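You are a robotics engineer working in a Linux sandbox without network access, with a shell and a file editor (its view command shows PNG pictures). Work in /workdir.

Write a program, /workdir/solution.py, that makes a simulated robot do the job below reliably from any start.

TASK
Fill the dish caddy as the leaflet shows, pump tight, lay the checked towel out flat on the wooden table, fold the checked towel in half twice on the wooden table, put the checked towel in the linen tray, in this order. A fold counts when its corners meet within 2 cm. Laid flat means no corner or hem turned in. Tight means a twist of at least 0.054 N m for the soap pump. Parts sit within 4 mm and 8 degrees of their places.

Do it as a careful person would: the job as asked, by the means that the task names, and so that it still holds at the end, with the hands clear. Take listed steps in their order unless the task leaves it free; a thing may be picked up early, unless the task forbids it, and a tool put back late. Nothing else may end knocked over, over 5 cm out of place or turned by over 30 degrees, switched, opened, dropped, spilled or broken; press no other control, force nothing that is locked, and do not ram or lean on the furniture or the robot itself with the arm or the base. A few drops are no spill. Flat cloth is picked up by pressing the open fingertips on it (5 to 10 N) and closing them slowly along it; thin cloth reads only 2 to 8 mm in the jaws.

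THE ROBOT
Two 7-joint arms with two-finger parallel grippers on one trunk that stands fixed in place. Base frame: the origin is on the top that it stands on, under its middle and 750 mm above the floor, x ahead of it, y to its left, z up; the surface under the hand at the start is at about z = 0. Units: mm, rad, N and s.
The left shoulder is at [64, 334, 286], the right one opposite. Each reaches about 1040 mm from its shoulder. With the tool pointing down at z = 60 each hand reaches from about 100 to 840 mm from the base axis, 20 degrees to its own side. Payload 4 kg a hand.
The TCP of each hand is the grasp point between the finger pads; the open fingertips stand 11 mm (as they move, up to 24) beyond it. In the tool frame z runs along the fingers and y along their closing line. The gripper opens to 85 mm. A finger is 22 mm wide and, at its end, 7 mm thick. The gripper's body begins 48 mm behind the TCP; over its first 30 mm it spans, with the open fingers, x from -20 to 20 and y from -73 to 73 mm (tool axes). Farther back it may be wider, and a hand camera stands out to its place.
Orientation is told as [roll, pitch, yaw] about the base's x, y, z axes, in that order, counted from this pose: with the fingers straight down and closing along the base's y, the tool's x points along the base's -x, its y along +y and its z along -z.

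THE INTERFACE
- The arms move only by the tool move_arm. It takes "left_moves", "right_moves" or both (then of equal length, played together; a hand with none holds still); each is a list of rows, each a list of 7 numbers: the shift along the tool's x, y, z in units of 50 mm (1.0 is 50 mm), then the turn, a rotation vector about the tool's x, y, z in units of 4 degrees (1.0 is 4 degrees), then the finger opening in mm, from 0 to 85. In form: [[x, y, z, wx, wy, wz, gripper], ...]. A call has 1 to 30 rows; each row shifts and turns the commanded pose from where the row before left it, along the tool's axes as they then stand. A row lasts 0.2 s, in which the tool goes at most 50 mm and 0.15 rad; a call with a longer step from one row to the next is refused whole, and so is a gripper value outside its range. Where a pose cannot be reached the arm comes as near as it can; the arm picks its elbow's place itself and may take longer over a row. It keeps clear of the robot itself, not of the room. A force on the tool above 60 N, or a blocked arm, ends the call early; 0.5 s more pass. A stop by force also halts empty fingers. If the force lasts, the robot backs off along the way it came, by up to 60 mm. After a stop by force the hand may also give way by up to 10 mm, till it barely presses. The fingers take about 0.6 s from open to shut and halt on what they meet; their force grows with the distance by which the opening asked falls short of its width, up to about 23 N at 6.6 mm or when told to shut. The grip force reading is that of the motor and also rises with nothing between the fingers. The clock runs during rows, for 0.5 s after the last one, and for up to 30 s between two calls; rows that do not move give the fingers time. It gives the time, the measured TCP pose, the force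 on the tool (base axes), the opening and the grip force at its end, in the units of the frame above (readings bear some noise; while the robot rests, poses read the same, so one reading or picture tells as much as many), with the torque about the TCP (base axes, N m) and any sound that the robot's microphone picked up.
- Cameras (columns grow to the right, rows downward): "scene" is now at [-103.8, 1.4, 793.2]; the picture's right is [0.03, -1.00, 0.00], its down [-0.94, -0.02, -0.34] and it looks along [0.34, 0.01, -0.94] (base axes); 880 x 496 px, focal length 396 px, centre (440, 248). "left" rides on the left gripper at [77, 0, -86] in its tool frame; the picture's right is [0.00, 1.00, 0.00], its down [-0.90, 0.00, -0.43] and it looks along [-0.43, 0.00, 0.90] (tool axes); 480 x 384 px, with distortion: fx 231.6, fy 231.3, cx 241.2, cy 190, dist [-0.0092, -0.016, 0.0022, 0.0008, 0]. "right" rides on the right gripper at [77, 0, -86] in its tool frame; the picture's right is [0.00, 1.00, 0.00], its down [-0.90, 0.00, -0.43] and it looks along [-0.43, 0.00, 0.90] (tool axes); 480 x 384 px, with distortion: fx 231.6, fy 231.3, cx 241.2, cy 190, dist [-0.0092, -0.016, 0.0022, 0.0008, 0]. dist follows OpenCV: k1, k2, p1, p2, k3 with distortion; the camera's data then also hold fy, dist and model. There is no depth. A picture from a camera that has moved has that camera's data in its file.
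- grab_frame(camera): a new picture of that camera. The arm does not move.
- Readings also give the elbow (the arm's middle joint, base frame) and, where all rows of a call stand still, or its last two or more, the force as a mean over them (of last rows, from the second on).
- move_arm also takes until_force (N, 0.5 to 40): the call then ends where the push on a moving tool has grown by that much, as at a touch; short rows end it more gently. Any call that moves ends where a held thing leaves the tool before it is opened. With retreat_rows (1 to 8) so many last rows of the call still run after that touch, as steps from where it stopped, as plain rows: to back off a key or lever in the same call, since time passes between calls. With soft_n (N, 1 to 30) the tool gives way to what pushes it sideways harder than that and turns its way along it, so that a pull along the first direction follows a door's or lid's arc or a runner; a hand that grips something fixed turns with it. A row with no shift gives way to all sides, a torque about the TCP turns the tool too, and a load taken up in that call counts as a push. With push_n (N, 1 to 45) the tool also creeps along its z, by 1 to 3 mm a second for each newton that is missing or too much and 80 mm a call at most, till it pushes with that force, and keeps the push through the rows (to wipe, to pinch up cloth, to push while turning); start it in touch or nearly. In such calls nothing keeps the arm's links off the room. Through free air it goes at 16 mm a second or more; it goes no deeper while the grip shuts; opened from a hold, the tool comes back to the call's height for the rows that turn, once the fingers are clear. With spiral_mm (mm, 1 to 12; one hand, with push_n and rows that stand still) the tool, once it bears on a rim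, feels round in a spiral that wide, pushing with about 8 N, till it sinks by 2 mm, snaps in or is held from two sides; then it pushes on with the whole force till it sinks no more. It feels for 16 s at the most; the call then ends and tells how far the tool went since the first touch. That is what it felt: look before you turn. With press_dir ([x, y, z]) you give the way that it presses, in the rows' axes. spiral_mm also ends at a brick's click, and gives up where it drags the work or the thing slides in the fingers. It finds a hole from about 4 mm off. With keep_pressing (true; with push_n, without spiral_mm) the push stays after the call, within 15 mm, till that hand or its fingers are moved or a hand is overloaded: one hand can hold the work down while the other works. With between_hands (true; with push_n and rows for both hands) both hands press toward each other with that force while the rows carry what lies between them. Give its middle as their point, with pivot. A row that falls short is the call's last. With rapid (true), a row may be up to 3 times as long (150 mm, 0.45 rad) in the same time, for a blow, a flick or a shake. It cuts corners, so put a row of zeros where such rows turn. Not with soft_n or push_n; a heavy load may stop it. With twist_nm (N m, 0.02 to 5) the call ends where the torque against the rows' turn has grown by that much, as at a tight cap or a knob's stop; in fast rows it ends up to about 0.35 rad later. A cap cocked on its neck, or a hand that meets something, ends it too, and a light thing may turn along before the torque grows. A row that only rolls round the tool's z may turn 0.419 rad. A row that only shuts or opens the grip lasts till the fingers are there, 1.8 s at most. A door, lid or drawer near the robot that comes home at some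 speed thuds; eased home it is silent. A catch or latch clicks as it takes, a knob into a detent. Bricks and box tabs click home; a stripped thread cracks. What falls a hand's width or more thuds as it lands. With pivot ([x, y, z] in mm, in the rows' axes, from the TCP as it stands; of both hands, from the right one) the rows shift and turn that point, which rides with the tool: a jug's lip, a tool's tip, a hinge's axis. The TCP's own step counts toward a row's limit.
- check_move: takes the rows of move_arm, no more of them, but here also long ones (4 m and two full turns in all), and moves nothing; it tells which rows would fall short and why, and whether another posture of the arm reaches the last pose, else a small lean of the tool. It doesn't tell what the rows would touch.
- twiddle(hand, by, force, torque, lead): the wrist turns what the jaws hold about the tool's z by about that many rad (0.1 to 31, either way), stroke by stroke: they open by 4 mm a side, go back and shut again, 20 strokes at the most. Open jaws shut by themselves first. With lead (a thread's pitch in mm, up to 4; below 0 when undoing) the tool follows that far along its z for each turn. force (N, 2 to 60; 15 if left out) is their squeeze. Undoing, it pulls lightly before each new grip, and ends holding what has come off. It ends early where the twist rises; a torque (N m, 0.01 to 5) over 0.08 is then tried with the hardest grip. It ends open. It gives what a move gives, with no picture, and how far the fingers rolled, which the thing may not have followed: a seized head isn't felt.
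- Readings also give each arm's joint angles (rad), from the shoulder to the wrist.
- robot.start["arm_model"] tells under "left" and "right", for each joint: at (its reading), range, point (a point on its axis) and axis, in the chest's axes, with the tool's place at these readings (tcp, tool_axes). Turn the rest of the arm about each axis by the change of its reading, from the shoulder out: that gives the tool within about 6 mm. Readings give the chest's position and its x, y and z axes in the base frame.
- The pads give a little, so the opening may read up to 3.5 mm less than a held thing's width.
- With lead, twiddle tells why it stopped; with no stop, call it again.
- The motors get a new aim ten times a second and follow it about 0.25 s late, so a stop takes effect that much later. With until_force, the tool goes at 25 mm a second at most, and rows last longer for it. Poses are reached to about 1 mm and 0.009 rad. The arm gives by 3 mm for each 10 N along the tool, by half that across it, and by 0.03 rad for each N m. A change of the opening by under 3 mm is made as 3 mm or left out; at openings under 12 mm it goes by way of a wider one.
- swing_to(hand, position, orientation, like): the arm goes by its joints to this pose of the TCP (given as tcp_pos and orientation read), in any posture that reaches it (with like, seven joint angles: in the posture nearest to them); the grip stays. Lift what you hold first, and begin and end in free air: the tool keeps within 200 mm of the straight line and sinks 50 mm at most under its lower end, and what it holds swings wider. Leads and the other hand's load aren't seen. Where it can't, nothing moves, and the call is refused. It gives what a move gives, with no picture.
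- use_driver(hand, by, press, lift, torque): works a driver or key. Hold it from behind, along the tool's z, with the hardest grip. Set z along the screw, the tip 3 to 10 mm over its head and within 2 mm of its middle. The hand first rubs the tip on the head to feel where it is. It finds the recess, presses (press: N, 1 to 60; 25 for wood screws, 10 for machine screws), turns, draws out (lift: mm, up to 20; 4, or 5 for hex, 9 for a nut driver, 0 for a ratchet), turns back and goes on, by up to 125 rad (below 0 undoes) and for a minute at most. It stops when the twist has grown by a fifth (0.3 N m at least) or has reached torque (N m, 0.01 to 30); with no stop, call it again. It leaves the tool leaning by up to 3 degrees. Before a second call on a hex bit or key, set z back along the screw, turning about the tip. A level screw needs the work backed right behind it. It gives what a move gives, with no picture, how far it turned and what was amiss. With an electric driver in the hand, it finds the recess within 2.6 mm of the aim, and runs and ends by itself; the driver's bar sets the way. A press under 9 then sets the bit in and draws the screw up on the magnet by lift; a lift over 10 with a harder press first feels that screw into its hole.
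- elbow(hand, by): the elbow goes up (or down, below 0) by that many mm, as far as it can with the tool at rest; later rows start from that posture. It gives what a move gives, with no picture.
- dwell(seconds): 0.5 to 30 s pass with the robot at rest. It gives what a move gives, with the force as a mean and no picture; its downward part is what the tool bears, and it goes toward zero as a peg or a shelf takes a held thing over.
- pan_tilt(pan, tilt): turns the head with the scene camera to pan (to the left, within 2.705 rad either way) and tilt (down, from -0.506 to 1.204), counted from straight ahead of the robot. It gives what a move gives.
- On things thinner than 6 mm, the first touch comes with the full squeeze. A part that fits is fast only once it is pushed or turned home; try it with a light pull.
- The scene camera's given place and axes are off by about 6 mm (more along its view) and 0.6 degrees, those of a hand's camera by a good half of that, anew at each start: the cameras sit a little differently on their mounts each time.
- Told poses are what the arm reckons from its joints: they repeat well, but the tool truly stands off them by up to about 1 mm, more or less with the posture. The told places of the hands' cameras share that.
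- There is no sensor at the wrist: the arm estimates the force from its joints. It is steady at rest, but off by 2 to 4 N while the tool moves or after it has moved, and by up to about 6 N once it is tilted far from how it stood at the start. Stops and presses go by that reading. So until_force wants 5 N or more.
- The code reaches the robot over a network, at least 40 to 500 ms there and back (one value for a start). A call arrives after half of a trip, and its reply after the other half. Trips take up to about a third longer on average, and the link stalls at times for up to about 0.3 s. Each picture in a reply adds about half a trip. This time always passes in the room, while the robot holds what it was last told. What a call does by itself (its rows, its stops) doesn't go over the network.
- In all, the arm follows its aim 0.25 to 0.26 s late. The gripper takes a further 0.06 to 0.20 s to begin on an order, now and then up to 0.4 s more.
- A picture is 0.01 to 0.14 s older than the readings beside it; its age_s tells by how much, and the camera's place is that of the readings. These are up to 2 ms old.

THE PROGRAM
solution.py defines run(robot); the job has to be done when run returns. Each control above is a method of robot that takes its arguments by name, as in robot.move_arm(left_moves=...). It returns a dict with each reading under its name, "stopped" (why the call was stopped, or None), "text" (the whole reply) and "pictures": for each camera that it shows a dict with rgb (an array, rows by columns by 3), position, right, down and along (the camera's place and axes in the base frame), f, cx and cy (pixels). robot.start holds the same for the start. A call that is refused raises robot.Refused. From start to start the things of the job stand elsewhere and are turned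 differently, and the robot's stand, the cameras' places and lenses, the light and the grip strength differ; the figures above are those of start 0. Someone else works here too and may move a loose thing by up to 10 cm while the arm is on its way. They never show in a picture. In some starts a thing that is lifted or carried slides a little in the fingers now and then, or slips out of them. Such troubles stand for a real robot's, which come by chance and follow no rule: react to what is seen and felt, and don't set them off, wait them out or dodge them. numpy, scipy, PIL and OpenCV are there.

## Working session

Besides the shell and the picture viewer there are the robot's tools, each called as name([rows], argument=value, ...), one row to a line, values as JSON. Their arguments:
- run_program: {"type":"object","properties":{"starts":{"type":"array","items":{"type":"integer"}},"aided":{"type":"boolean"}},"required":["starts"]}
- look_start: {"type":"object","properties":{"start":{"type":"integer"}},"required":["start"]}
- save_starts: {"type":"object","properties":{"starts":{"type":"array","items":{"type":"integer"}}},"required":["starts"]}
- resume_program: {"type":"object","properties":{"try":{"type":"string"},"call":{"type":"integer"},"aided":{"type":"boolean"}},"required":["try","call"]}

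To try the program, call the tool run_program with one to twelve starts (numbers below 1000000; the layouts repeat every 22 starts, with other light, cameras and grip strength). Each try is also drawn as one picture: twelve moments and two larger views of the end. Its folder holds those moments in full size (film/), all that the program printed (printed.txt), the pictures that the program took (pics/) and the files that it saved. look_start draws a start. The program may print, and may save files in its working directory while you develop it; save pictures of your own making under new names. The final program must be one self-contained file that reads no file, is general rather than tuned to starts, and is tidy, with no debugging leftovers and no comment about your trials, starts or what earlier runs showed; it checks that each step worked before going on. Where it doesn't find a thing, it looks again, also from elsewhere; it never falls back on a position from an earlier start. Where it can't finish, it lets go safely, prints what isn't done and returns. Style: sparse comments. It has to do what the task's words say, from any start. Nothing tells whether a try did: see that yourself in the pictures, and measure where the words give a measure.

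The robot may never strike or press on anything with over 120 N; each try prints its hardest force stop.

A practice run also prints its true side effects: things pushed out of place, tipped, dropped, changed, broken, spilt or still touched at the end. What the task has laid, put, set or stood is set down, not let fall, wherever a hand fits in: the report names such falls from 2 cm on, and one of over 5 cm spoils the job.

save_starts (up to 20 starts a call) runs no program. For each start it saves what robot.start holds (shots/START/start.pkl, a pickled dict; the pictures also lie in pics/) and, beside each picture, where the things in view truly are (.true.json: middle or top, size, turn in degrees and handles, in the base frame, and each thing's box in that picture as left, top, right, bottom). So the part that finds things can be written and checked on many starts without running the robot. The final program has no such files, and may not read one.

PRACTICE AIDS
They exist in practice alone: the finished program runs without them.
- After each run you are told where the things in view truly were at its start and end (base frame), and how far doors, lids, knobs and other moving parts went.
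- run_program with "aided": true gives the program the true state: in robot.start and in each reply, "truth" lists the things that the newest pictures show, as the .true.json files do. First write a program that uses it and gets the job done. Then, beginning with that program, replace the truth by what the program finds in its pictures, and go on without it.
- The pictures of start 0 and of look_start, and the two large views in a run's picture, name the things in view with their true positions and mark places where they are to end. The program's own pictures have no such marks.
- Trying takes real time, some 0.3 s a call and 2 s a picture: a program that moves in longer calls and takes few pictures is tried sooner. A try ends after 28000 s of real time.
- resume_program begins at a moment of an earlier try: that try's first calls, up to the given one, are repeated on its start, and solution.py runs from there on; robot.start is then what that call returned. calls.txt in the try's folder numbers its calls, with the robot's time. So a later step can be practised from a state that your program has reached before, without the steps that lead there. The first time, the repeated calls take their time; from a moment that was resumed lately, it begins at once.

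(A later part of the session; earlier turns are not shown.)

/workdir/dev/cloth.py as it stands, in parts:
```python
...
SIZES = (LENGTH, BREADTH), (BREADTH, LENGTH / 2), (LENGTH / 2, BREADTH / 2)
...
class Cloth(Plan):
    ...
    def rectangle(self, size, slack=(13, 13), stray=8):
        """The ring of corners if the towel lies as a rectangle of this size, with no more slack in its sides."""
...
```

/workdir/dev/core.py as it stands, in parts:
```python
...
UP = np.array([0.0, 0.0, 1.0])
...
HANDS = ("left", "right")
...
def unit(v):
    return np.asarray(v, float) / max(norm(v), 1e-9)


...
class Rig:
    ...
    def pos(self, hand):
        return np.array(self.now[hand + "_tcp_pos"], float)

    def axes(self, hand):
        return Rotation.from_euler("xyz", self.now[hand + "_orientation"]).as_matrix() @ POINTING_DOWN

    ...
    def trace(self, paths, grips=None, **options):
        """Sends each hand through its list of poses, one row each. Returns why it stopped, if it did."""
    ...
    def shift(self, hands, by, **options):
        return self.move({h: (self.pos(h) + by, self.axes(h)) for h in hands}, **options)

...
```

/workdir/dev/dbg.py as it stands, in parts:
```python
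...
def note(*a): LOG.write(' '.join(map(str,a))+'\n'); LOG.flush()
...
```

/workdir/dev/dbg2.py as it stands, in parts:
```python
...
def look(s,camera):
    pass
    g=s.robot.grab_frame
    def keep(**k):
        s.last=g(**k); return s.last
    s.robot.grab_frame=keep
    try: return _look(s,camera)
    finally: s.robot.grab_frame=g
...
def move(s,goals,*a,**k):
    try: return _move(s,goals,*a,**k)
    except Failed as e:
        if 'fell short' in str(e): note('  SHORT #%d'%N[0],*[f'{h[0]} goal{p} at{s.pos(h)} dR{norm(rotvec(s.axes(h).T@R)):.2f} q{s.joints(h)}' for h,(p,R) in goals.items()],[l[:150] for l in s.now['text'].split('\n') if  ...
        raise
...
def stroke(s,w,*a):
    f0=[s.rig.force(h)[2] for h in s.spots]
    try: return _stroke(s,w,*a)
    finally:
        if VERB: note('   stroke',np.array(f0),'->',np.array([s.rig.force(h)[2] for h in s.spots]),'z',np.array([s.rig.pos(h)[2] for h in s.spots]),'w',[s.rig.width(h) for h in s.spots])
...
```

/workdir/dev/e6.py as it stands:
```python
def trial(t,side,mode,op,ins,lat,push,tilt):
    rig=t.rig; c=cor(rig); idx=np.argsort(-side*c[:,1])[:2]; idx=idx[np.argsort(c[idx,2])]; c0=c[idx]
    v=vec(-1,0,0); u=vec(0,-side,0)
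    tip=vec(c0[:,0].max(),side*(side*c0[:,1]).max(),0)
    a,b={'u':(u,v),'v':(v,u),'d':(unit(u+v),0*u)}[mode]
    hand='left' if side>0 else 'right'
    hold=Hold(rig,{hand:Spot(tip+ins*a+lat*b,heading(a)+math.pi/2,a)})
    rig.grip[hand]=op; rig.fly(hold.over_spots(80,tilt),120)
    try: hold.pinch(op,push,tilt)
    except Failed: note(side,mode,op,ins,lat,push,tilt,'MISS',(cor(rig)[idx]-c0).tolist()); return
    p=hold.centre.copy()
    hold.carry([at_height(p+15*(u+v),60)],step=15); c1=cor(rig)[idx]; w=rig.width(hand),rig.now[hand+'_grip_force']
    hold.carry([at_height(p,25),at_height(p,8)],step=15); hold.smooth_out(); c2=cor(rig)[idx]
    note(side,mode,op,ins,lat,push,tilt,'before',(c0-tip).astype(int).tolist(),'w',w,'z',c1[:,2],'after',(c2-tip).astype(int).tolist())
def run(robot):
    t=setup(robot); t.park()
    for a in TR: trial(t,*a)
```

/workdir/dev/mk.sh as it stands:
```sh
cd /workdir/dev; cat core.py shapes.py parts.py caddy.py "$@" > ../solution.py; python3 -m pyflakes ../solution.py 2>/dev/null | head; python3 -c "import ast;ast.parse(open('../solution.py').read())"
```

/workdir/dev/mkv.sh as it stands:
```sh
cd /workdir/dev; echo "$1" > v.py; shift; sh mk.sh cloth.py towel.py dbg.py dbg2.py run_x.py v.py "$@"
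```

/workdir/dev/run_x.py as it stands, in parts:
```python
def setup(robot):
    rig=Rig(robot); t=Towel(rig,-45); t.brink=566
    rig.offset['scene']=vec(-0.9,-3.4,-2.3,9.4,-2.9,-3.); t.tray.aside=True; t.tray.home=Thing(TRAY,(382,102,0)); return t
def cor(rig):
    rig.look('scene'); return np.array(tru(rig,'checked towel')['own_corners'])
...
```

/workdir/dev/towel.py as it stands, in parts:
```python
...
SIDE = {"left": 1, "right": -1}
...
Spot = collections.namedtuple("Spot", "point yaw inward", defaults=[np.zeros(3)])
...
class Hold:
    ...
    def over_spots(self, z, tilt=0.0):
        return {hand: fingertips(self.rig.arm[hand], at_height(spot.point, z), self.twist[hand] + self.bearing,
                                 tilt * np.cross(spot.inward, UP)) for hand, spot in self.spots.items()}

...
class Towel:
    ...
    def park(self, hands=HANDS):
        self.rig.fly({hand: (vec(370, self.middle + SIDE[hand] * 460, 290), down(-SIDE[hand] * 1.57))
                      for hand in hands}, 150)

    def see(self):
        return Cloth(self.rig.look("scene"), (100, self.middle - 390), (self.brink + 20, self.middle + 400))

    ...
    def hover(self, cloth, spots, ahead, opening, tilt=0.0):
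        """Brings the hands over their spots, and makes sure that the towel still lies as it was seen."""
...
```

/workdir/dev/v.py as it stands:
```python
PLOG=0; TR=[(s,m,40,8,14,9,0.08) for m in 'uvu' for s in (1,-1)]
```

```bash
cd /workdir; cat dev/lg.sh; sh dev/lg.sh
```

```text
# short view of logs: lg.sh runprefix
for d in /workdir/runs/$1*; do echo "== $d"; grep -v -e '^align' -e '^found' -e '^station' $d/log.txt | sed -e 's/ caddy \[.*//' -e 's/ held .*//' -e 's/^lower \([-0-9.]*\).*/L\1/' -e 's/the twist at the wrist rose to the torque asked for/TW/' -e 's/^inspect \(#[0-9]*\) \(.*\) True.* s\([0-9.]*\) \(\[.*\]\)/ok \2 s\3 \4/' -e 's/^took \(#[0-9]*\) /\1 /' | tr -s ' ' | tr '\n' ';' | sed 's/;#/\n#/g'; echo; done
== /workdir/runs/002_start1

== /workdir/runs/004_start0

== /workdir/runs/005_start0

== /workdir/runs/006_start0

== /workdir/runs/007_start0

== /workdir/runs/008_start0

== /workdir/runs/009_start0

== /workdir/runs/010_start0

== /workdir/runs/010_start9

== /workdir/runs/011_start9

== /workdir/runs/012_start9

== /workdir/runs/013_start9

== /workdir/runs/014_start44

== /workdir/runs/014_start45

== /workdir/runs/014_start46

== /workdir/runs/014_start47

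== /workdir/runs/014_start48

== /workdir/runs/014_start49

== /workdir/runs/014_start50

== /workdir/runs/014_start51

== /workdir/runs/014_start52

== /workdir/runs/014_start53

== /workdir/runs/014_start54

== /workdir/runs/014_start55

== /workdir/runs/015_start56

== /workdir/runs/015_start57

== /workdir/runs/015_start58

== /workdir/runs/015_start59

== /workdir/runs/015_start60

== /workdir/runs/015_start61

== /workdir/runs/015_start62

== /workdir/runs/015_start63

== /workdir/runs/015_start64

== /workdir/runs/015_start65

== /workdir/runs/016_start1
 #13 t23 elbow {'hand': 'right', 'by': 24.64} r[ 419.8 -541.4 269.2] F[-0.1 -0.1 -1.5] w85.2/0.1 ;
== /workdir/runs/017_start1
 #13 t25 elbow {'hand': 'right', 'by': 24.86} r[ 420.3 -541.5 268.9] F[-0.1 -0.4 -0.2] w85.2/0.1 ; #25 t48 move_arm {'until_force': 11} r[ 510.1 -625.9 46. ] F[ 1.1 -0.6 -0.3] w73.2/0.0 right joints allow a turn about the tool's z of: [2.793, -4.887]
#26 drip cup w 54.8;in hand #30 [-0.9 -0.4 0.5] [-0. -0.7 0. ]; #32 t58 move_arm {'until_force': 7} r[ 258.3 -625.1 53.3] F[ 1.4 -0.2 -1.2] w54.8/21.3 stopped in row 4 (right hand): the force on the tool changed by as much as was asked; the commanded pose now lies on the right joints allow a turn about the tool's z of: [3.665, -4.887];L1.1;ok drip cup s0.56 [-0. -0.9 1.1]; #51 t84 move_arm {'until_force': 11} r[ 338.3 -488. 76. ] F[ 0.2 -0.8 0. ] w50.0/0.1 right joints allow a turn about the tool's z of: [1.745, -6.283]
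#52 palm brush w 31.2;in hand #55 [-0.3 -0. -0.4] [-0.1 0.4 0. ]; #57 t93 move_arm {'until_force': 7} r[ 258.6 -623.2 85.3] F[-0.8 0.3 0.3] w31.2/21.3 stopped in row 5 (right hand): the force on the tool changed by as much as was asked; the commanded pose now lies on the right joints allow a turn about the tool's z of: [2.094, -6.283];L2.5;ok palm brush s0.63 [-1. 0.3 2.1]; #73 t120 move_arm {'until_force': 11} r[ 442.6 -470.5 59.2] F[ 0. -0.1 -0.2] w46.0/0.1 right joints allow a turn about the tool's z of: [1.571, -6.283]; #76 t126 move_arm {'until_force': 30} r[ 443.8 -470.8 109.9] F[-0.4 -0.4 -0.2] w29.2/0.0 right joints allow a turn about the tool's z of: [1.571, -6.283]; #86 t141 move_arm {'until_force': 11} r[ 443.8 -471.4 58.7] F[-0.3 -0.4 -0.4] w45.6/0.1 right joints allow a turn about the tool's z of: [1.571, -6.283]; #89 t149 move_arm {'until_force': 30} r[ 443.5 -472. 109.3] F[ 0.8 -1.5 0.1] w28.8/0.1 right joints allow a turn about the tool's z of: [1.571, -6.283]; #99 t163 move_arm {'until_force': 11} r[ 442.6 -472.1 59. ] F[-0.3 0.1 0.6] w46.4/0.0 right joints allow a turn about the tool's z of: [1.571, -6.283]; #102 t170 move_arm {'until_force': 30} r[ 443.8 -473.1 109.1] F[-0.8 -1.1 0. ] w29.2/0.0 right joints allow a turn about the tool's z of: [1.571, -6.283]; #112 t185 move_arm {'until_force': 11} r[ 443. -472.4 59.9] F[-0.4 -0.9 -0.1] w46.0/0.0 right joints allow a turn about the tool's z of: [1.571, -6.283]; #115 t192 move_arm {'until_force': 30} r[ 442.9 -473.9 110.1] F[ 0.1 -0.9 0.2] w29.2/0.1 right joints allow a turn about the tool's z of: [1.571, -6.283]; #125 t207 move_arm {'until_force': 11} r[ 444.5 -472.9 59.9] F[ 1. -0.8 0.6] w46.0/0.1 right joints allow a turn about the tool's z of: [1.571, -6.283]; #128 t213 move_arm {'until_force': 30} r[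 444. -473.9 110. ] F[ 0.2 -0.1 -0.9] w28.0/0.1 right joints allow a turn about the tool's z of: [1.571, -6.283]; #138 t228 move_arm {'until_force': 11} r[ 443.3 -473.1 59.3] F[ 0.3 -1.3 -0.3] w46.4/0.1 right joints allow a turn about the tool's z of: [1.571, -6.283]; #141 t236 move_arm {'until_force': 30} r[ 444. -473.5 109.6] F[ 0.1 -0.9 -1.4] w29.2/0.0 right joints allow a turn about the tool's z of: [1.571, -6.283]; #151 t251 move_arm {'until_force': 11} r[ 442.4 -473.4 59.7] F[ 0.3 -0.2 -0.5] w46.0/0.1 right joints allow a turn about the tool's z of: [1.571, -6.283]; #154 t257 move_arm {'until_force': 30} r[ 442.8 -473.7 110.2] F[-0.4 -0.4 -1.2] w29.2/0.0 right joints allow a turn about the tool's z of: [1.571, -6.283]; #164 t272 move_arm {'until_force': 11} r[ 443.2 -473.4 60. ] F[ 0.7 -0.2 0.5] w46.4/0.0 right joints allow a turn about the tool's z of: [1.571, -6.283]; #167 t279 move_arm {'until_force': 30} r[ 443.4 -473.8 110.3] F[ 0.8 -0.6 -1. ] w28.4/0.0 right joints allow a turn about the tool's z of: [1.571, -6.283];
== /workdir/runs/018_start1
 #13 t25 elbow {'hand': 'right', 'by': 25.69} r[ 420.8 -541.6 269.2] F[-0.2 -0.9 -0.3] w85.2/0.0 ; #25 t50 move_arm {'until_force': 11} r[ 510.3 -625.8 46.6] F[-0.1 -0.1 -0.3] w73.2/0.0 
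#26 drip cup w 54.4 20.5;in hand #30 [-0.3 -0.4 0.1] [ 0. -1.2 0. ]; #32 t60 move_arm {'until_force': 7} r[ 259.6 -622.7 58.8] F[ 1. 0.7 -1.2] w54.0/20.3 stopped in row 4 (right hand): TOUCH row's line, as far along as the tool got;L6.9; #33 t77 move_arm {'push_n': 9, 'spiral_mm': 4} r[ 252.9 -622. 50.7] F[ 2.3 -3.1 6.4] w54.0/19.7 the right tool went since the first touch: [-5.6, 2.8, -2.1];feel -1.2;inspect #43 drip cup False [ 255. -623.1 29.7] t0 s0.46 [-3. 1.2 0.7]; #52 t106 move_arm {'until_force': 11} r[ 252.6 -621.8 59.5] F[-0.4 -0.5 -0.9] w73.2/0.0 
#53 drip cup w 54.8 20.5;in hand #57 [-0.5 0.1 0.2] [-0.1 -0. -0. ]; #59 t114 move_arm {'until_force': 7} r[ 258.2 -625. 73.3] F[-0.3 -0.1 -0.3] w54.4/19.8 stopped in row 3 (right hand): TOUCH row's line, as far along as the tool got;L14.2; #60 t128 move_arm {'push_n': 9, 'spiral_mm': 4} r[ 252.1 -624.8 57.4] F[-0.5 -1. 0.1] w54.0/19.8 stopped in row 2 (right hand): it sank and bears again, or is;feel -1.7;inspect #70 drip cup False [ 254.7 -624.1 30.1] t0 s0.51 [-3.3 0.2 1.1]; #79 t156 move_arm {'until_force': 11} r[ 252.8 -624. 60.1] F[ 0.4 -0.9 -0.1] w73.2/0.1 
#80 drip cup w 54.8 21.4;in hand #84 [-0.7 -0.1 0.2] [-0.1 0.1 -0. ]; #86 t163 move_arm {'until_force': 7} r[ 258.5 -624.5 73.6] F[0.1 0.4 0.9] w54.8/21.3 stopped in row 3 (right hand): TOUCH row's line, as far along as the tool got;L14.3; #87 t172 move_arm {'push_n': 9, 'spiral_mm': 4} r[ 254.7 -624. 57.6] F[-1.1 -0.9 -0.3] w54.8/20.8 stopped in row 2 (right hand): it sank and bears again, or is;feel -1.7;ok drip cup s0.47 [-1.6 -0.2 1.4]; #106 t200 move_arm {'until_force': 11} r[ 338. -488.3 73.1] F[-0.4 0.1 -0.2] w50.0/0.0 
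#107 palm brush w 31.2 19.7;in hand #110 [ 0.3 -0.3 -1.1] [-0. 1.2 0. ]; #112 t209 move_arm {'until_force': 7} r[ 258.7 -623.9 83.4] F[-1.3 -0.5 0.4] w31.2/19.8 stopped in row 5 (right hand): TOUCH row's line, as far along as the tool got;L2.1;ok palm brush s0.63 [-1.2 0.1 2.3]; #128 t236 move_arm {'until_force': 11} r[ 444.6 -471.6 58.6] F[ 0.7 -0.3 -1. ] w46.4/0.0 
#129 sponge w 18.4 7.5;in hand #133 [-1.8 0.1 5.4] [-0.1 -0.2 0.1]; #135 t245 move_arm {'until_force': 7} r[ 256.9 -564.2 86.1] F[-0.2 -0.8 -0.4] w18.4/7.1 stopped in row 4 (right hand): TOUCH row's line, as far along as the tool got;L16.1; #136 t250 move_arm {'push_n': 9, 'spiral_mm': 4} r[ 264.4 -565.8 72.9] F[ 0.1 -1.4 -0.5] w18.4/7.5 stopped in row 2 (right hand): it sank and bears again, or is;feel 2.9;inspect #144 sponge False [ 258.7 -564.5 40.1] t0 s0.26 [ 0.5 -0.3 0.1];
== /workdir/runs/018_start19
 #25 t46 move_arm {'until_force': 11} r[ 521. -605.4 45.1] F[-1.1 -0.1 -0.1] w73.3/0.0 
#26 drip cup w 54.7 21.4;in hand #30 [-1.4 -0.5 -0.3] [ 0. -0.7 -0. ]; #32 t56 move_arm {'until_force': 7} r[ 260.4 -621.8 51.7] F[ 0.6 -0.2 0.1] w54.7/21.2 stopped in row 4 (right hand): TOUCH row's line, as far along as the tool got;L0.5;ok drip cup s0.60 [0.2 1.3 1.9]; #51 t81 move_arm {'until_force': 11} r[ 443.6 -551. 74.3] F[-0.4 -0.4 -1.7] w50.0/0.1 
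#52 palm brush w 31.7 21.1;in hand #55 [ 0.5 -0.3 -0.6] [0.2 0.1 0. ]; #57 t90 move_arm {'until_force': 7} r[ 260.4 -622.5 84.5] F[-1.3 0.3 0.1] w31.7/20.9 stopped in row 5 (right hand): TOUCH row's line, as far along as the tool got;L2.2;ok palm brush s0.62 [ 0.7 -0.1 2.5]; #73 t116 move_arm {'until_force': 11} r[ 421.3 -679.6 57.4] F[-0.7 0.8 0.9] w46.4/0.1 
#74 sponge w 18.7 6.1; #76 t122 elbow {'hand': 'right', 'by': 57.75} r[ 420.4 -680.1 152.7] F[-0.2 0.3 -1.2] w18.7/6.4 ;in hand #79 [-0.1 0.1 6. ] [-0. -1.4 0.1]; #81 t129 move_arm {'until_force': 7} r[ 259.7 -562.6 72.5] F[-0.1 0.7 -0.8] w18.7/6.1 stopped in row 5 (right hand): TOUCH row's line, as far along as the tool got;L1.5;ok sponge s0.56 [0.5 1. 1.8]; #98 t153 move_arm {'until_force': 11} r[ 427.2 -363.1 35.2] F[0.9 0.1 1.2] w64.4/0.1 
#99 flask w 46.4 21.5;in hand #103 [-0. -0.1 0.1] [ 0.4 -1.1 -0.1]; #105 t163 move_arm {'until_force': 7} r[ 260.9 -501.6 108.8] F[-0.9 0. 0.3] w46.1/20.7 stopped in row 3 (right hand): TOUCH row's line, as far along as the tool got;L21.9; #106 t180 move_arm {'push_n': 9, 'spiral_mm': 4} r[ 263.2 -507.8 104.9] F[-2.4 3.1 5.7] w46.1/20.5 the right tool went since the first touch: [2.5, -5.7, -3.7];feel 18.0;in hand #108 [-2. -0. 5.7] [-0.1 1.2 0.1]; #110 t183 move_arm {'until_force': 7} r[ 261.1 -504.2 110.8] F[-1.4 1. 0.9] w46.1/21.1 stopped in row 3 (right hand): TOUCH row's line, as far along as the tool got;L18.4; #111 t203 move_arm {'push_n': 9, 'spiral_mm': 4} r[ 263.4 -508.3 87.4] F[-1.2 1.5 1.7] w46.1/21.1 stopped in row 2 (right hand): it sank and bears again, or is;feel -5.0; #116 t210 elbow {'hand': 'right', 'by': 35.9} r[ 260.6 -552.2 159.7] F[-0.9 1. -0.8] w85.1/0.0 ;ok flask s0.31 [0.9 0.9 1.7]; #128 t233 move_arm {'until_force': 11} r[ 371.1 -427.4 29. ] F[0.3 0.1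 0.4] w48.4/0.1 
#129 pump w 28.8 21.0; #131 t239 elbow {'hand': 'right', 'by': 37.02} r[ 370.6 -426.3 199.1] F[ 1.4 -0.5 -0.4] w28.8/21.1 ; #138 t255 elbow {'hand': 'right', 'by': 273.41} r[ 430.6 -423.2 245.3] F[ 0.5 0.1 -1.1] w85.1/0.0 ; #140 t263 swing_to {'hand': 'right'} r[ 395.8 -530.4 329.8] F[-0.8 0.3 -0.6] w85.1/0.0 ; #152 t281 move_arm {'until_force': 11} r[ 328.4 -336.8 34.7] F[ 0.3 0.2 -0.6] w48.4/0.0 
#153 pump w 29.2 20.9; #157 t293 move_arm {'until_force': 7} r[ 460.6 -602.2 45. ] F[-0.4 -0.4 0.6] w28.8/20.5 stopped in row 3 (right hand): TOUCH row's line, as far along as the tool got;L4.5; #175 t322 move_arm {'until_force': 11} r[ 467.1 -592.9 36.1] F[ 1.2 -0.5 -0.3] w48.4/0.1 
#176 pump w 29.2 21.0; #182 t337 move_arm {} r[ 259.8 -495.9 208.6] F[-1. 1.8 0.1] w85.1/0.1 stopped in row 2 (right hand): the arm was blocked (forearm on something outside); the commanded pose is now t the right forearm leant on something, up to 31 N; #185 t342 elbow {'hand': 'right', 'by': 278.12} r[ 259.8 -495.9 208.4] F[-2.7 1.8 -0.2] w85.1/0.1 ; #189 t349 elbow {'hand': 'right', 'by': 31.92} r[ 324. -469.7 223.5] F[-0.9 1.1 0. ] w85.1/0.1 ; #193 t353 elbow {'hand': 'right', 'by': 40.45} r[ 327.8 -469.5 225.4] F[-1.2 1.2 0.6] w85.1/0.1 ; #196 t360 elbow {'hand': 'right', 'by': 320.09} r[ 430. -422.8 244.8] F[-0.2 -1.6 -1. ] w85.1/0.1 ; #198 t368 swing_to {'hand': 'right'} r[ 395.2 -530.8 329.8] F[-0.5 0.8 0.5] w85.1/0.0 ; #210 t391 move_arm {'until_force': 11} r[ 303.3 -416.1 32.9] F[-0.8 -0.7 0.8] w48.4/0.0 
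#211 pump w 29.5 21.0; #215 t400 move_arm {'until_force': 7} r[ 461.5 -605. 53.3] F[-0.9 -1.1 -0.2] w29.5/21.3 ;L-2.8; #233 t428 move_arm {'until_force': 11} r[ 473.8 -600.5 37.1] F[ 0.2 -2.2 -0.8] w48.1/0.0 
#234 pump w 28.8 20.7;
== /workdir/runs/019_start1
#26 drip cup w 54.8 20.7;L0.4;ok drip cup s0.55 [-0.5 -0.6 1.3]
#73 palm brush w 32.0 19.8;L1.0;ok palm brush s0.64 [1.2 0.1 2.2]
#97 sponge w 18.8 6.9;L2.1;ok sponge s0.60 [-0.5 -1.1 2.7]
#122 flask w 46.0 20.9;L2.1;ok flask s0.48 [ 0.6 -0.3 2. ]; #142 t240 elbow {'hand': 'right', 'by': 88.56} r[ 424.4 -651.8 159.3] F[ 1.2 -2.2 2.7] w85.2/0.0 
#148 pump w 29.2 21.0;L12.3;L0.7;ok pump s0.31 [ 0.2 0.8 -0.1];
== /workdir/runs/019_start19
#26 drip cup w 54.0 21.7;L1.5;ok drip cup s0.58 [ 0.9 -0.7 2.2]
#54 palm brush w 31.7 18.6;L0.7;ok palm brush s0.59 [ 0.6 -0.2 1. ]
#79 sponge w 19.3 6.2;L1.3;ok sponge s0.53 [-0.8 1.2 2.5]
#104 flask w 46.1 20.9;L22.9;L22.9;L22.8;L22.9;L3.0;ok flask s0.46 [0.6 1.4 2.1]
#141 pump w 29.2 20.7;L12.0;L0.5;ok pump s0.36 [-0.5 1.1 0.5];
== /workdir/runs/020_start1
grip t283.4 [ 259. -491.6 132. ] yaw 2.14 F [ 1.2 -0.5 0.5] T [-0.19, 0.34, 0.09] w 30.0 ; #6 t285 move_arm {'push_n': 6, 'twist_nm': 0.07} r[ 259.5 -491.5 131.2] F[-0.3 -0.3 0.4] w30.0/21.1 stopped in row 5 (right hand): the torque grew by the amount asked; the commanded pose is now the measured one;turn 0.40 t284.9 [ 259.5 -491.5 131.2] yaw 1.75 F [-0.3 -0.3 0.4] T [-0.17, 0.1, 0.2] w 30.0 stopped in row 5 (right hand): the torque grew by the amount; #7 t287 dwell {'seconds': 1} ;dwell t286.6 [ 259.6 -491.5 131.2] yaw 1.75 F [-0.4 -0.4 0.3] T [-0.17, 0.11, 0.21] w 30.0 ;open t288.2 [ 259.6 -491.5 131.1] yaw 1.74 F [ 1.4 -0.6 0.1] T [-0.08, 0.23, 0.19] w 84.8 ;
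== /workdir/runs/021_start1
grip t284.2 [ 259.9 -490.7 132.6] yaw 2.15 F [ 0. -0.6 2.3] T [-0.02, -0.09, 0.11] w 30.0 ;turn 0.61 t285.8 [ 259.9 -491.2 132.3] yaw 1.54 F [ 0.9 -0.8 5.4] T [-0.02, 0.0, 0.07] w 30.0 ; #7 t288 move_arm {'push_n': 6, 'twist_nm': 0.25} r[ 260. -491.2 132.2] F[ 0.4 -0.7 0.2] w30.0/21.4 stopped in row 5 (right hand): the torque grew by the amount asked; the commanded pose is now the measured one;turn 1.03 t287.5 [ 260. -491.2 132.2] yaw 1.12 F [ 0.4 -0.7 0.2] T [-0.2, 0.24, 0.07] w 30.0 stopped in row 5 (right hand): the torque grew by the amount; #8 t289 dwell {'seconds': 1} ;dwell t289.1 [ 259.9 -491.4 132. ] yaw 1.12 F [ 0.4 -0.7 -0.2] T [-0.21, 0.24, 0.07] w 30.0 ;open t290.7 [ 260. -491.4 131.9] yaw 1.12 F [ 0.8 -1.1 -0.7] T [-0.19, 0.23, 0.08] w 84.8 ;
< truncated lines 111-327 >
... v [-6 4 5 -2] z [ 5 6 1 12] max 23 top 50.0; hang z [65. 61. 37. 83.];OFFS laid u [ 4 2 10 -14] v [-2 5 -4 0] z [ 6 6 1 10] max 26 top 38.0;OFFS b u [ 4 2 10 -14] v [-2 5 -4 0] z [ 6 7 1 11] max 26 top 27.0;
== /workdir/runs/055_start0
see #2 t601 a0.51 [[287, -211], [521, -209], [527, 123], [284, 123]] TRUE [[520, -214, 1], [523, 120, 1], [526, 124, 4], [524, -208, 8]] 0.52 13.0 GAPS [10, 6];rect (328.0, 246.0) [ 7.1 -2.3 4.6 -0.4] stray 3.6;chk #5;moved? 0.000;pinch #12 l[520. -44.] y90 w39.6/0.1 r[292. -44.] y90 w39.9/0.0;
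== /workdir/runs/056_start0
see #2 t601 a0.51 [[287, -211], [521, -209], [527, 123], [284, 123]] TRUE [[520, -214, 1], [523, 120, 1], [526, 124, 4], [524, -208, 8]] 0.52 13.0 GAPS [10, 6];rect (328.0, 246.0) [ 7.1 -2.3 4.6 -0.4] stray 3.6;chk #5;moved? 0.000; stroke [-0.3 1.1] -> [11.9 11. ] z [23.6 23.4] w [41.1, 40.8]; stroke [11.9 11. ] -> [ 8.7 11.9] z [25.9 25.7] w [2.7, 2.7];pinch #9 l[516. -44.] y90 w2.7/2.7 r[296. -44.] y90 w2.7/22.4; pinched [[519, -214, 1], [519, 116, 1], [523, 119, 4], [526, -200, 8]]; hang [[467, -308, 5], [382, -237, 1], [464, -122, 71], [492, -125, 79]];OFFS laid u [ -94 -128 109 114] v [ 53 35 -73 -16] z [-76 -52 1 6] max 266 top 27.0;OFFS fold2 u [ -94 -128 109 114] v [ 49 36 -71 -14] z [-77 -52 1 6] max 265 top 29.0;
== /workdir/runs/057_start0
VAR (76, 14);see #2 t601 a0.51 [[287, -211], [521, -209], [527, 123], [284, 123]] TRUE [[520, -214, 1], [523, 120, 1], [526, 124, 4], [524, -208, 8]] 0.52 13.0 GAPS [10, 6];rect (328.0, 246.0) [ 7.1 -2.3 4.6 -0.4] stray 3.6;>> fold #2;chk #5;moved? 0.000;pinch #9 l[508. -44.] y180 w3.9/22.6 r[304. -44.] y180 w3.6/22.9;hang z [33. 63. 69. 69.];OFFS u [ 28 -9 -16 -3] v [-14 0 7 7] z [ 1 6 1 10] max 49 top 24.0;
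== /workdir/runs/058_start0
VAR (50, 14);see #2 t601 a0.51 [[287, -211], [521, -209], [527, 123], [284, 123]] TRUE [[520, -214, 1], [523, 120, 1], [526, 124, 4], [524, -208, 8]] 0.52 13.0 GAPS [10, 6];rect (328.0, 246.0) [ 7.1 -2.3 4.6 -0.4] stray 3.6;>> fold #2;chk #5;moved? 0.000;pinch #9 l[508. -44.] y180 w2.4/22.9 r[304. -44.] y180 w2.1/22.9;hang z [ 3. 1. 50. 49.];OFFS u [-166 -107 139 135] v [ 37 30 -38 -30] z [-73 -81 1 7] max 323 top 25.0;
== /workdir/runs/059_start0
see #2 t601 a0.51 [[287, -211], [521, -209], [527, 123], [284, 123]] TRUE [[520, -214, 1], [523, 120, 1], [526, 124, 4], [524, -208, 8]] 0.52 13.0 GAPS [10, 6];chk #5;moved? 0.000; closed w [87.9, 87.9] z [-13.3, -13.8] F [24.1, 23.8] [ 27. -33. -35. 30.]; closed w [87.9, 87.9] z [-13.3, -13.8] F [24.0, 23.9] [ 27. -33. -35. 30.];
== /workdir/runs/060_start0
see #2 t601 a0.51 [[287, -211], [521, -209], [527, 123], [284, 123]] TRUE [[520, -214, 1], [523, 120, 1], [526, 124, 4], [524, -208, 8]] 0.52 13.0 GAPS [10, 6];chk #5;moved? 0.001; closed w [49.2, 49.2] z [23.4, 22.6] F [15.8, 12.4] [ 9. -11. -11. 9.]; closed w [24.9, 24.9] z [26.3, 25.7] F [15.3, 15.1] [ 20. -24. -25. 20.];
== /workdir/runs/061_start0
see #2 t601 a0.51 [[287, -211], [521, -209], [527, 123], [284, 123]] TRUE [[520, -214, 1], [523, 120, 1], [526, 124, 4], [524, -208, 8]] 0.52 13.0 GAPS [10, 6];chk #5;moved? 0.000; closed w [49.5, 48.9] z [23.4, 22.8] F [14.6, 14.7] [ 8. -11. -11. 8.]; closed w [24.3, 25.2] z [26.2, 25.5] F [14.5, 15.4] [ 20. -23. -24. 20.]; raised w [26.1, 26.1] z [32.0, 32.5] F [-1.3, 1.5] [ 21. -23. -23. 21.]; shut w [3.6, 10.5] z [32.1, 32.5] F [-1.3, 1.9] [ 21. -28. -33. 32.]; hang [26. 61. 64. 65.];OFFS fold2 u [ 30 -12 -14 -4] v [-10 -2 -2 14] z [1 2 1 9] max 44 top 22.0;
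== /workdir/runs/062_start0
see #2 t601 a0.51 [[287, -211], [521, -209], [527, 123], [284, 123]] TRUE [[520, -214, 1], [523, 120, 1], [526, 124, 4], [524, -208, 8]] 0.52 13.0 GAPS [10, 6];chk #5;moved? 0.000; closed w [31.5, 28.8] z [25.2, 25.1] F [27.3, 26.5] [ 3. -9. -9. 3.]; closed w [17.1, 16.5] z [26.0, 25.9] F [27.2, 27.9] [ 3. -11. -18. 4.]; closed w [3.3, 7.5] z [26.2, 26.0] F [23.2, 25.9] [ 1. -11. -20. 13.]; closed w [2.4, 2.7] z [26.2, 26.0] F [16.2, 16.0] [ 1. -10. -19. 13.]; hang [14. 1. 48. 50.];OFFS fold2 u [ -87 -133 109 112] v [ 54 24 -41 -37] z [-58 -78 1 6] max 266 top 27.0;
== /workdir/runs/063_start0
see #2 t601 a0.51 [[287, -211], [521, -209], [527, 123], [284, 123]] TRUE [[520, -214, 1], [523, 120, 1], [526, 124, 4], [524, -208, 8]] 0.52 13.0 GAPS [10, 6];rect (328.0, 246.0) [ 7.1 -2.3 4.6 -0.4] stray 3.6;near far [283.5 -44. 2. ] [528.1 -44.1 2. ];chk #6;moved? 0.000;pinch #11 l[512. -44.] y180 w2.4/22.5;[[4.0, 6.0, 0.0], [4.0, -6.0, 0.0], [13.0, -22.0, 1.0], [11.0, 17.0, 1.0]];[[4.0, 6.0, 0.0], [3.0, -6.0, 0.0], [12.0, -31.0, 0.0], [10.0, 29.0, 2.0]]; MISS [0.0, 5.1];pinch #25 l[518. -44.] y180 w39.9/0.0 r[304. -44.] y180 w39.9/0.1;
== /workdir/runs/064_start0
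see #2 t601 a0.51 [[287, -211], [521, -209], [527, 123], [284, 123]] TRUE [[520, -214, 1], [523, 120, 1], [526, 124, 4], [524, -208, 8]] 0.52 13.0 GAPS [10, 6];rect (328.0, 246.0) [ 7.1 -2.3 4.6 -0.4] stray 3.6;near far [283.5 -44. 2. ] [528.1 -44.1 2. ];chk #6;moved? 0.001;pinch #10 l[512. -44.] y180 w2.4/21.4;[[5.0, 6.0, 0.0], [4.0, -6.0, 0.0], [13.0, -22.0, 1.0], [12.0, 18.0, 1.0]];[[4.0, 6.0, 0.0], [3.0, -5.0, 0.0], [12.0, -32.0, 0.0], [10.0, 32.0, 1.0]]; pressed w [39.3, 38.4] z [24.4, 24.7] F [7.4, 8.5] [ 5. -5. -32. 31.]; closed w [20.4, 20.4] z [26.1, 26.1] F [8.2, 8.6] [ 8. -11. -40. 33.]; closed w [13.2, 13.5] z [26.3, 26.2] F [8.4, 7.8] [ 12. -14. -43. 34.]; closed w [0.0, 2.1] z [26.2, 26.5] F [7.7, 8.1] [ 15. -19. -50. 35.]; up w [0.0, 2.1] z [46.6, 50.1] F [-1.1, 0.7] [ 16. -19. -50. 36.]; hang [[424.0, -317.0, 1.0], [345.0, -318.0, 1.0], [384.0, -298.0, 3.0], [439.0, -281.0, 3.0]];OFFS fold2 u [ -9 45 -8 -28] v [ 14 -15 -9 10] z [-56 -68 -28 -10] max 97 top 47.0;
== /workdir/runs/065_start0
see #2 t601 a0.51 [[287, -211], [521, -209], [527, 123], [284, 123]] TRUE [[520, -214, 1], [523, 120, 1], [526, 124, 4], [524, -208, 8]] 0.52 13.0 GAPS [10, 6];rect (328.0, 246.0) [ 7.1 -2.3 4.6 -0.4] stray 3.6;near far [283.5 -44. 2. ] [528.1 -44.1 2. ];chk #6;moved? 0.001;pinch #10 l[512. -44.] y180 w2.4/22.6;[[4.0, 6.0, 0.0], [4.0, -6.0, 0.0], [12.0, -21.0, 1.0], [11.0, 17.0, 1.0]];[[4.0, 6.0, 0.0], [3.0, -5.0, 0.0], [9.0, -41.0, 0.0], [7.0, 38.0, 1.0]]; pressed w [39.3, 38.4] z [23.9, 24.5] F [8.1, 9.1] [ 5. -4. -40. 37.]; closed w [20.7, 21.9] z [25.4, 26.2] F [7.7, 7.0] [ 7. -13. -47. 39.]; closed w [12.9, 12.9] z [25.4, 26.3] F [8.6, 9.3] [ 11. -18. -49. 41.]; closed w [6.9, 5.1] z [25.4, 26.1] F [7.2, 8.1] [ 14. -21. -50. 44.]; up w [2.4, 2.1] z [45.3, 50.8] F [-1.3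, 1.1] [ 24. -17. -45. 55.]; hang [[488.0, -101.0, 51.0], [482.0, -110.0, 47.0], [478.0, -123.0, 52.0], [496.0, -120.0, 54.0]];OFFS fold2 u [-2 1 -5 5] v [ 13 3 -3 -12] z [ 7 6 1 11] max 26 top 25.0;
== /workdir/runs/066_start0
hang v [27. 18. 6. 8.] u [173. 177. 171. 170.] x [ 7. 2. -3. 14.];tilt 0.25 v [30. 22. 9. 11.] u [173. 175. 171. 169.] x [ 6. -0. -5. 14.];tilt 0.45 v [30. 24. 11. 12.] u [173. 175. 170. 169.] x [ 4. -2. -6. 12.];tilt 0.00 v [28. 19. 7. 10.] u [174. 177. 172. 170.] x [ 9. 4. -1. 17.];[[532.0, -145.0, 7.0], [533.0, -154.0, 6.0], [526.0, -159.0, 1.0], [532.0, -169.0, 11.0]];OFFS fold2 u [ 12 3 -2 -12] v [ 1 2 -5 1] z [ 7 6 1 11] max 24 top 26.0;
== /workdir/runs/067_start0
OFFS laid u [-2 1 -5 5] v [ 13 3 -3 -12] z [ 7 6 1 11] max 26 top 26.0;OFFS released u [-2 1 -5 5] v [ 13 3 -3 -12] z [ 7 6 1 11] max 26 top 26.0;z [ 402.7 -160.6 39.1] [0.5 0.2 1.1];OFFS stroked u [-2 2 -4 4] v [ 13 2 -4 -11] z [ 6 5 1 11] max 25 top 23.0;z [ 506.5 -160.6 33. ] [ 1.2 -0.8 0.1];OFFS stroked u [-2 2 -4 5] v [ 12 2 -5 -10] z [ 7 5 1 11] max 23 top 22.0;[[519.0, -65.0, 7.0], [523.0, -75.0, 5.0], [517.0, -82.0, 1.0], [526.0, -87.0, 11.0]];OFFS fold2 u [-2 2 -4 5] v [ 12 2 -5 -10] z [ 7 5 1 11] max 23 top 22.0;
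== /workdir/runs/068_start0
OFFS laid u [-2 1 -5 5] v [ 13 3 -3 -12] z [ 7 6 1 11] max 26 top 26.0;OFFS released u [-2 1 -5 5] v [ 13 3 -3 -12] z [ 7 6 1 11] max 26 top 26.0;z [ 399.7 -161.3 28. ] [0.9 0.8 6.4];OFFS stroked u [-2 2 -4 4] v [ 13 3 -3 -12] z [ 6 5 1 11] max 26 top 21.0;z [ 399.4 -161.5 27.6] [0.1 1.9 6.9];OFFS stroked u [-1 1 -5 4] v [ 14 2 -4 -12] z [ 7 5 1 11] max 27 top 21.0;[[530.0, -48.0, 7.0], [532.0, -59.0, 5.0], [526.0, -65.0, 1.0], [535.0, -74.0, 11.0]];OFFS fold2 u [-1 1 -5 4] v [ 14 2 -4 -12] z [ 7 5 1 11] max 27 top 21.0;
== /workdir/runs/069_start0
OFFS laid u [-2 1 -4 5] v [ 13 3 -4 -13] z [ 7 5 1 11] max 27 top 28.0;OFFS released u [-2 1 -4 5] v [ 13 3 -4 -13] z [ 7 5 1 11] max 27 top 28.0;z [ 398.8 -160.7 28. ] [ 1.3 -0.1 6.5];OFFS stroked u [-1 3 -3 1] v [11 0 -6 -5] z [ 6 5 1 11] max 18 top 27.0;z [ 399.5 -161.1 27.9] [-0.6 2. 4.1];OFFS stroked u [ 0 4 -2 -2] v [ 9 -2 -9 2] z [ 3 4 1 11] max 18 top 28.0;[[514.0, -92.0, 3.0], [519.0, -103.0, 4.0], [513.0, -110.0, 1.0], [512.0, -99.0, 11.0]];OFFS fold2 u [ 0 4 -2 -2] v [ 9 -2 -9 2] z [ 3 4 1 11] max 18 top 23.0;
== /workdir/runs/070_start0
see #2 t601 a0.51 [[287, -211], [521, -209], [527, 123], [284, 123]] TRUE [[520, -214, 1], [523, 120, 1], [526, 124, 4], [524, -208, 8]] 0.52 13.0 GAPS [10, 6];rect (328.0, 246.0) [ 7.1 -2.3 4.7 -0.4] stray 3.6;chk #5;moved? 0.000;pinch #9 l[512. -44.] y180 w2.4/22.5;pinch #17 l[505. -44.] y180 w2.4/18.9 r[290. -44.] y180 w2.4/5.1;hang v [26. 16. 9. -9.] u [173. 178. 159. 184.] x [ 3. 0. -3. 12.];OFFS laid u [ -4 2 -18 20] v [ 18 2 0 -20] z [5 3 1 5] max 44 top 29.0;OFFS stroked u [ -2 2 -18 18] v [ 16 0 -2 -15] z [5 3 1 6] max 38 top 29.0;OFFS stroked u [ -1 3 -16 13] v [13 -3 -5 -6] z [5 3 1 6] max 29 top 27.0;OFFS fold2 u [ -1 3 -16 13] v [13 -3 -5 -6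] z [5 3 1 7] max 30 top 26.0;
== /workdir/runs/071_start0
see #2 t601 a0.51 [[287, -211], [521, -209], [527, 123], [284, 123]] TRUE [[520, -214, 1], [523, 120, 1], [526, 124, 4], [524, -208, 8]] 0.52 13.0 GAPS [10, 6];rect (328.0, 246.0) [ 7.1 -2.3 4.7 -0.4] stray 3.6;chk #5;moved? 0.001;pinch #9 l[512. -44.] y180 w2.4/23.1; SHORT #12 l goal[466.1 -45.5 105.3] at[465. -41. 89.4] dR0.02 q[ 0.8 0.8 0.1 1.4 -0.1 0.9 -0.7] ["left joints allow a turn about the tool's z of: [4.538, -1.745]"];
== /workdir/runs/072_start0
see #2 t601 a0.51 [[287, -211], [521, -209], [527, 123], [284, 123]] TRUE [[520, -214, 1], [523, 120, 1], [526, 124, 4], [524, -208, 8]] 0.52 13.0 GAPS [10, 6];rect (328.0, 246.0) [ 7.1 -2.3 4.6 -0.4] stray 3.6;[array([284.2, 123.6, 2. ]), array([529.8, 122.2, 2. ])] [array([ 282.8, -211.5, 2. ]), array([ 526.4, -210.4, 2. ])] [-0. -1. 0.] [ 1. -0. 0.];chk #5;moved? 0.000;twist {'left': -1.5707963267948966, 'right': -1.5707963267948966} -0.005856972017829102;pinch #8 l[506. 110.] y-90 w2.4/22.7 r[308. 111.] y-90 w0.0/16.6;
== /workdir/runs/073_start0
see #2 t601 a0.51 [[287, -211], [521, -209], [527, 123], [284, 123]] TRUE [[520, -214, 1], [523, 120, 1], [526, 124, 4], [524, -208, 8]] 0.52 13.0 GAPS [10, 6];rect (328.0, 246.0) [ 7.1 -2.3 4.6 -0.4] stray 3.6;[array([284.2, 123.6, 2. ]), array([529.8, 122.2, 2. ])] [array([ 282.8, -211.5, 2. ]), array([ 526.4, -210.4, 2. ])] [-0. -1. 0.] [ 1. -0. 0.];chk #5;moved? 0.000;twist {'left': -1.5896100868257192, 'right': -1.5896100868257192} 0.01295678801299345;pinch #9 l[506. 110.] y-90 w3.3/4.2 r[293. 108.] y-90 w2.4/22.6;[[528.0, -202.0, 1.0], [490.0, 118.0, 23.0], [491.0, 123.0, 20.0], [531.0, -196.0, 8.0]];over [[531.0, -204.0, 1.0], [486.0, -168.0, 14.0], [487.0, -164.0, 11.0], [534.0, -199.0, 8.0]] [array([-1.4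, 0.8, -0.1]), array([-0.7, -0.2, 1. ])];[[531.0, -205.0, 1.0], [509.0, -164.0, 23.0], [517.0, -158.0, 27.0], [535.0, -200.0, 9.0]];
== /workdir/runs/074_start0
see #2 t601 a0.51 [[287, -211], [521, -209], [527, 123], [284, 123]] TRUE [[520, -214, 1], [523, 120, 1], [526, 124, 4], [524, -208, 8]] 0.52 13.0 GAPS [10, 6];rect (328.0, 246.0) [ 7.1 -2.3 4.6 -0.4] stray 3.6;[array([284.2, 123.6, 2. ]), array([529.8, 122.2, 2. ])] [array([ 282.8, -211.5, 2. ]), array([ 526.4, -210.4, 2. ])] [-0. 1. 0.] [1. 0. 0.];chk #5;moved? 0.000;twist {'left': 1.5897816624513108, 'right': 1.5897816624513108} -0.014607843082224134;pinch #9 l[ 502. -199.] y90 w2.1/5.5 r[ 292. -195.] y90 w2.7/10.5;pinched [[515.0, -215.0, 1.0], [524.0, 118.0, 1.0], [530.0, 118.0, 5.0], [502.0, -201.0, 15.0]] [array([ 486.9, -196.8, 44.7]), array([ 307.7, -196.4, 49.1])];hang [[219.0, -155.0, 137.0], [422.0, -109.0, 1.0], [482.0, -160.0, 51.0], [505.0, -155.0, 346.0]];half [[234.0, -111.0, 22.0], [407.0, -166.0, 1.0], [500.0, -161.0, 1.0], [506.0, -19.0, 160.0]];3/4 [[234.0, -108.0, 24.0], [407.0, -166.0, 1.0], [501.0, -160.0, 1.0], [505.0, -113.0, 69.0]];over [[234.0, -124.0, 21.0], [404.0, -178.0, 1.0], [503.0, -170.0, 1.0], [504.0, -182.0, 6.0]];[[233.0, -122.0, 23.0], [404.0, -178.0, 1.0], [503.0, -170.0, 1.0], [506.0, -183.0, 1.0]];OFFS end u [-178 -8 92 94] v [-41 15 7 20] z [23 1 1 1] max 281 top 37.0;
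== /workdir/runs/075_start0
1 u 40 8 14 9 0.08 before [[-3, -4, 1], [0, 0, 4]] w (2.7, 5.8) z [ 1. 62.] after [[-1, 8, 1], [-9, 5, 16]];-1 u 40 8 14 9 0.08 before [[-10, 0, 1], [0, 16, 9]] w (2.1, 2.6) z [ 1. 63.] after [[-6, -3, 1], [3, 13, 6]];1 v 40 8 14 9 0.08 before [[0, 0, 1], [-6, 0, 13]] w (10.5, 21.4) z [ 1. 85.] after [[11, -2, 1], [8, 0, 22]];-1 v 40 8 14 9 0.08 before [[-9, 0, 1], [0, 16, 6]] w (2.1, 6.1) z [ 2. 73.] after [[-6, -3, 1], [-1, 24, 10]];1 u 40 8 14 9 0.08 before [[0, -3, 1], [-5, 0, 24]] w (2.7, 4.6) z [ 1. 70.] after [[2, 0, 1], [-3, -1, 17]];-1 u 40 8 14 9 0.08 before [[-5, 0, 1], [0, 28, 10]] w (1.5, 2.5) z [ 1. 63.] after [[3, 5, 1], [9, 23, 10]];grep: /workdir/runs/002_start1/log.txt: No such file or directory
grep: /workdir/runs/004_start0/log.txt: No such file or directory
grep: /workdir/runs/005_start0/log.txt: No such file or directory
grep: /workdir/runs/006_start0/log.txt: No such file or directory
grep: /workdir/runs/007_start0/log.txt: No such file or directory
grep: /workdir/runs/008_start0/log.txt: No such file or directory
grep: /workdir/runs/009_start0/log.txt: No such file or directory
grep: /workdir/runs/010_start0/log.txt: No such file or directory
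grep: /workdir/runs/010_start9/log.txt: No such file or directory
grep: /workdir/runs/011_start9/log.txt: No such file or directory
grep: /workdir/runs/012_start9/log.txt: No such file or directory
grep: /workdir/runs/013_start9/log.txt: No such file or directory
grep: /workdir/runs/014_start44/log.txt: No such file or directory
grep: /workdir/runs/014_start45/log.txt: No such file or directory
grep: /workdir/runs/014_start46/log.txt: No such file or directory
grep: /workdir/runs/014_start47/log.txt: No such file or directory
grep: /workdir/runs/014_start48/log.txt: No such file or directory
grep: /workdir/runs/014_start49/log.txt: No such file or directory
grep: /workdir/runs/014_start50/log.txt: No such file or directory
grep: /workdir/runs/014_start51/log.txt: No such file or directory
grep: /workdir/runs/014_start52/log.txt: No such file or directory
grep: /workdir/runs/014_start53/log.txt: No such file or directory
grep: /workdir/runs/014_start54/log.txt: No such file or directory
grep: /workdir/runs/014_start55/log.txt: No such file or directory
grep: /workdir/runs/015_start56/log.txt: No such file or directory
grep: /workdir/runs/015_start57/log.txt: No such file or directory
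grep: /workdir/runs/015_start58/log.txt: No such file or directory
grep: /workdir/runs/015_start59/log.txt: No such file or directory
grep: /workdir/runs/015_start60/log.txt: No such file or directory
grep: /workdir/runs/015_start61/log.txt: No such file or directory
grep: /workdir/runs/015_start62/log.txt: No such file or directory
grep: /workdir/runs/015_start63/log.txt: No such file or directory
grep: /workdir/runs/015_start64/log.txt: No such file or directory
grep: /workdir/runs/015_start65/log.txt: No such file or directory
```

```bash
cd /workdir; cat > dev/last.sh <<'EOF'
cd /workdir; d=$(ls -d runs/* | tail -1); grep -v '^chk\|^moved? 0.00\|^see\|^rect' $d/log.txt | cut -c1-${1:-260}
EOF
sh dev/mkv.sh "PLOG=0; TR=[(1,'u',62,38,14,14,0),(-1,'v',62,42,14,14,0),(1,'u',62,38,14,14,0),(-1,'u',62,42,16,14,0),(1,'v',62,40,16,14,0),(-1,'u',66,40,16,12,0)]" e6.py
```

```text
(no output)
```

resume_program(try="048_start0", call=307, aided=true)

```text
start 0: the program ran to its end; ended at 747 s after 91 calls; force stops 0; side effects: towel tray was pushed out of place; picture: runs/076_start0/film.png
truly, at the start (base frame, mm): drip cup middle [484.0, -642.0, 23.0], turned -109.0 degrees; palm brush middle [516.0, -540.0, 41.0], turned -167.0 degrees; dish sponge middle [353.0, -680.0, 32.0], turned -57.0 degrees; soap flask middle [346.0, -587.0, 57.0], turned 87.0 degrees; soap pump middle [433.0, -488.0, 20.0], turned -148.0 degrees; checked towel middle [363.0, -236.0, 21.0], its own corners [[432.0, -297.0, 1.0], [440.0, -201.0, 21.0], [220.0, -204.0, 1.0], [291.0, -288.0, 1.0]], 20% lying open; wooden table top [165.0, -230.0, 0.0], turned -90.0 degrees; towel tray top [382.0, 102.0, 4.0], turned 89.0 degrees; linen tray middle [382.0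, 102.0, 14.0], turned 89.0 degrees; caddy board middle [365.0, -560.0, 35.0], turned 90.0 degrees; dish caddy middle [260.0, -560.0, 22.0], turned 90.0 degrees
truly, at the end (base frame, mm): dish sponge middle [353.0, -680.0, 32.0], turned -57.0 degrees; soap flask middle [346.0, -587.0, 57.0], turned 87.0 degrees; soap pump middle [433.0, -488.0, 20.0], turned -148.0 degrees; checked towel middle [442.0, -38.0, 3.0], its own corners [[559.0, -196.0, 4.0], [561.0, 120.0, 1.0], [562.0, 116.0, 7.0], [529.0, -163.0, 8.0]], 49% lying open; wooden table top [165.0, -230.0, 0.0], turned -90.0 degrees; towel tray top [386.0, 370.0, 4.0], turned 90.0 degrees; linen tray middle [386.0, 370.0, 14.0], turned 90.0 degrees; caddy board middle [365.0, -560.0, 35.0], turned 90.0 degrees
```

```bash
cd /workdir; sh dev/last.sh
```

```text
1 u 62 38 14 14 0 before [[-3, -4, 1], [0, 0, 4]] w (12.3, 22.8) z [ 1. 46.] after [[3, 10, 1], [5, 4, 6]]
-1 v 62 42 14 14 0 before [[-4, 0, 1], [0, 7, 8]] w (11.1, 21.7) z [ 1. 44.] after [[3, -1, 1], [-10, 8, 5]]
1 u 62 38 14 14 0 before [[-1, 0, 1], [0, -4, 6]] w (12.0, 22.4) z [ 1. 42.] after [[0, 15, 1], [7, -3, 4]]
-1 u 62 42 16 14 0 before [[0, 0, 3], [-14, 8, 4]] w (12.0, 20.6) z [ 1. 44.] after [[3, -9, 2], [-26, 36, 2]]
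1 v 62 40 16 14 0 before [[-5, 0, 1], [0, -15, 5]] w (9.9, 21.3) z [46. 47.] after [[4, -6, 1], [5, -10, 3]]
-1 u 66 40 16 12 0 before [[0, 0, 2], [-27, 45, 2]] w (5.1, 3.5) z [57. 76.] after [[9, 8, 4], [-21, 41, 8]]
```

```bash
cd /workdir; cat >> dev/run_x.py <<'EOF'
def slide_out(t,over,push=8):
    rig=t.rig; t.park(); cloth=t.see(); ring=cloth.rectangle(SIZES[1],(25,25),14)
    hem=sorted(sorted(ring,key=lambda p:-p[0])[:2],key=lambda p:-p[1]); along=unit(hem[0]-hem[1]); out=np.cross(along,UP)
    spots={h:Spot(p-60*out-SIDE[h]*40*along,0.0,out) for h,p in zip(HANDS,hem)}
    hold=t.hover(cloth,spots,(),14); rig.move(hold.over_spots(9),step=25); hold.stroke([14]*6,[0]*6,push)
    d={h:565+over-p[0] for h,p in zip(HANDS,hem)}; n=int(max(d.values())/5)+1
    rig.trace({h:[(rig.pos(h)+out*d[h]*(i+1)/n,rig.axes(h)) for i in range(n)] for h in HANDS},push_n=push)
    rig.shift(HANDS,70*UP,step=25); note('slid',d,cor(rig).tolist())
    return ring
EOF
cat > dev/e7.py <<'EOF'
def run(robot):
    t=setup(robot); rig=t.rig; note(cor(rig).tolist())
    slide_out(t,22); t.park(); rig.look('scene')
EOF
sh dev/mkv.sh "" e7.py
```

```text
(no output)
```

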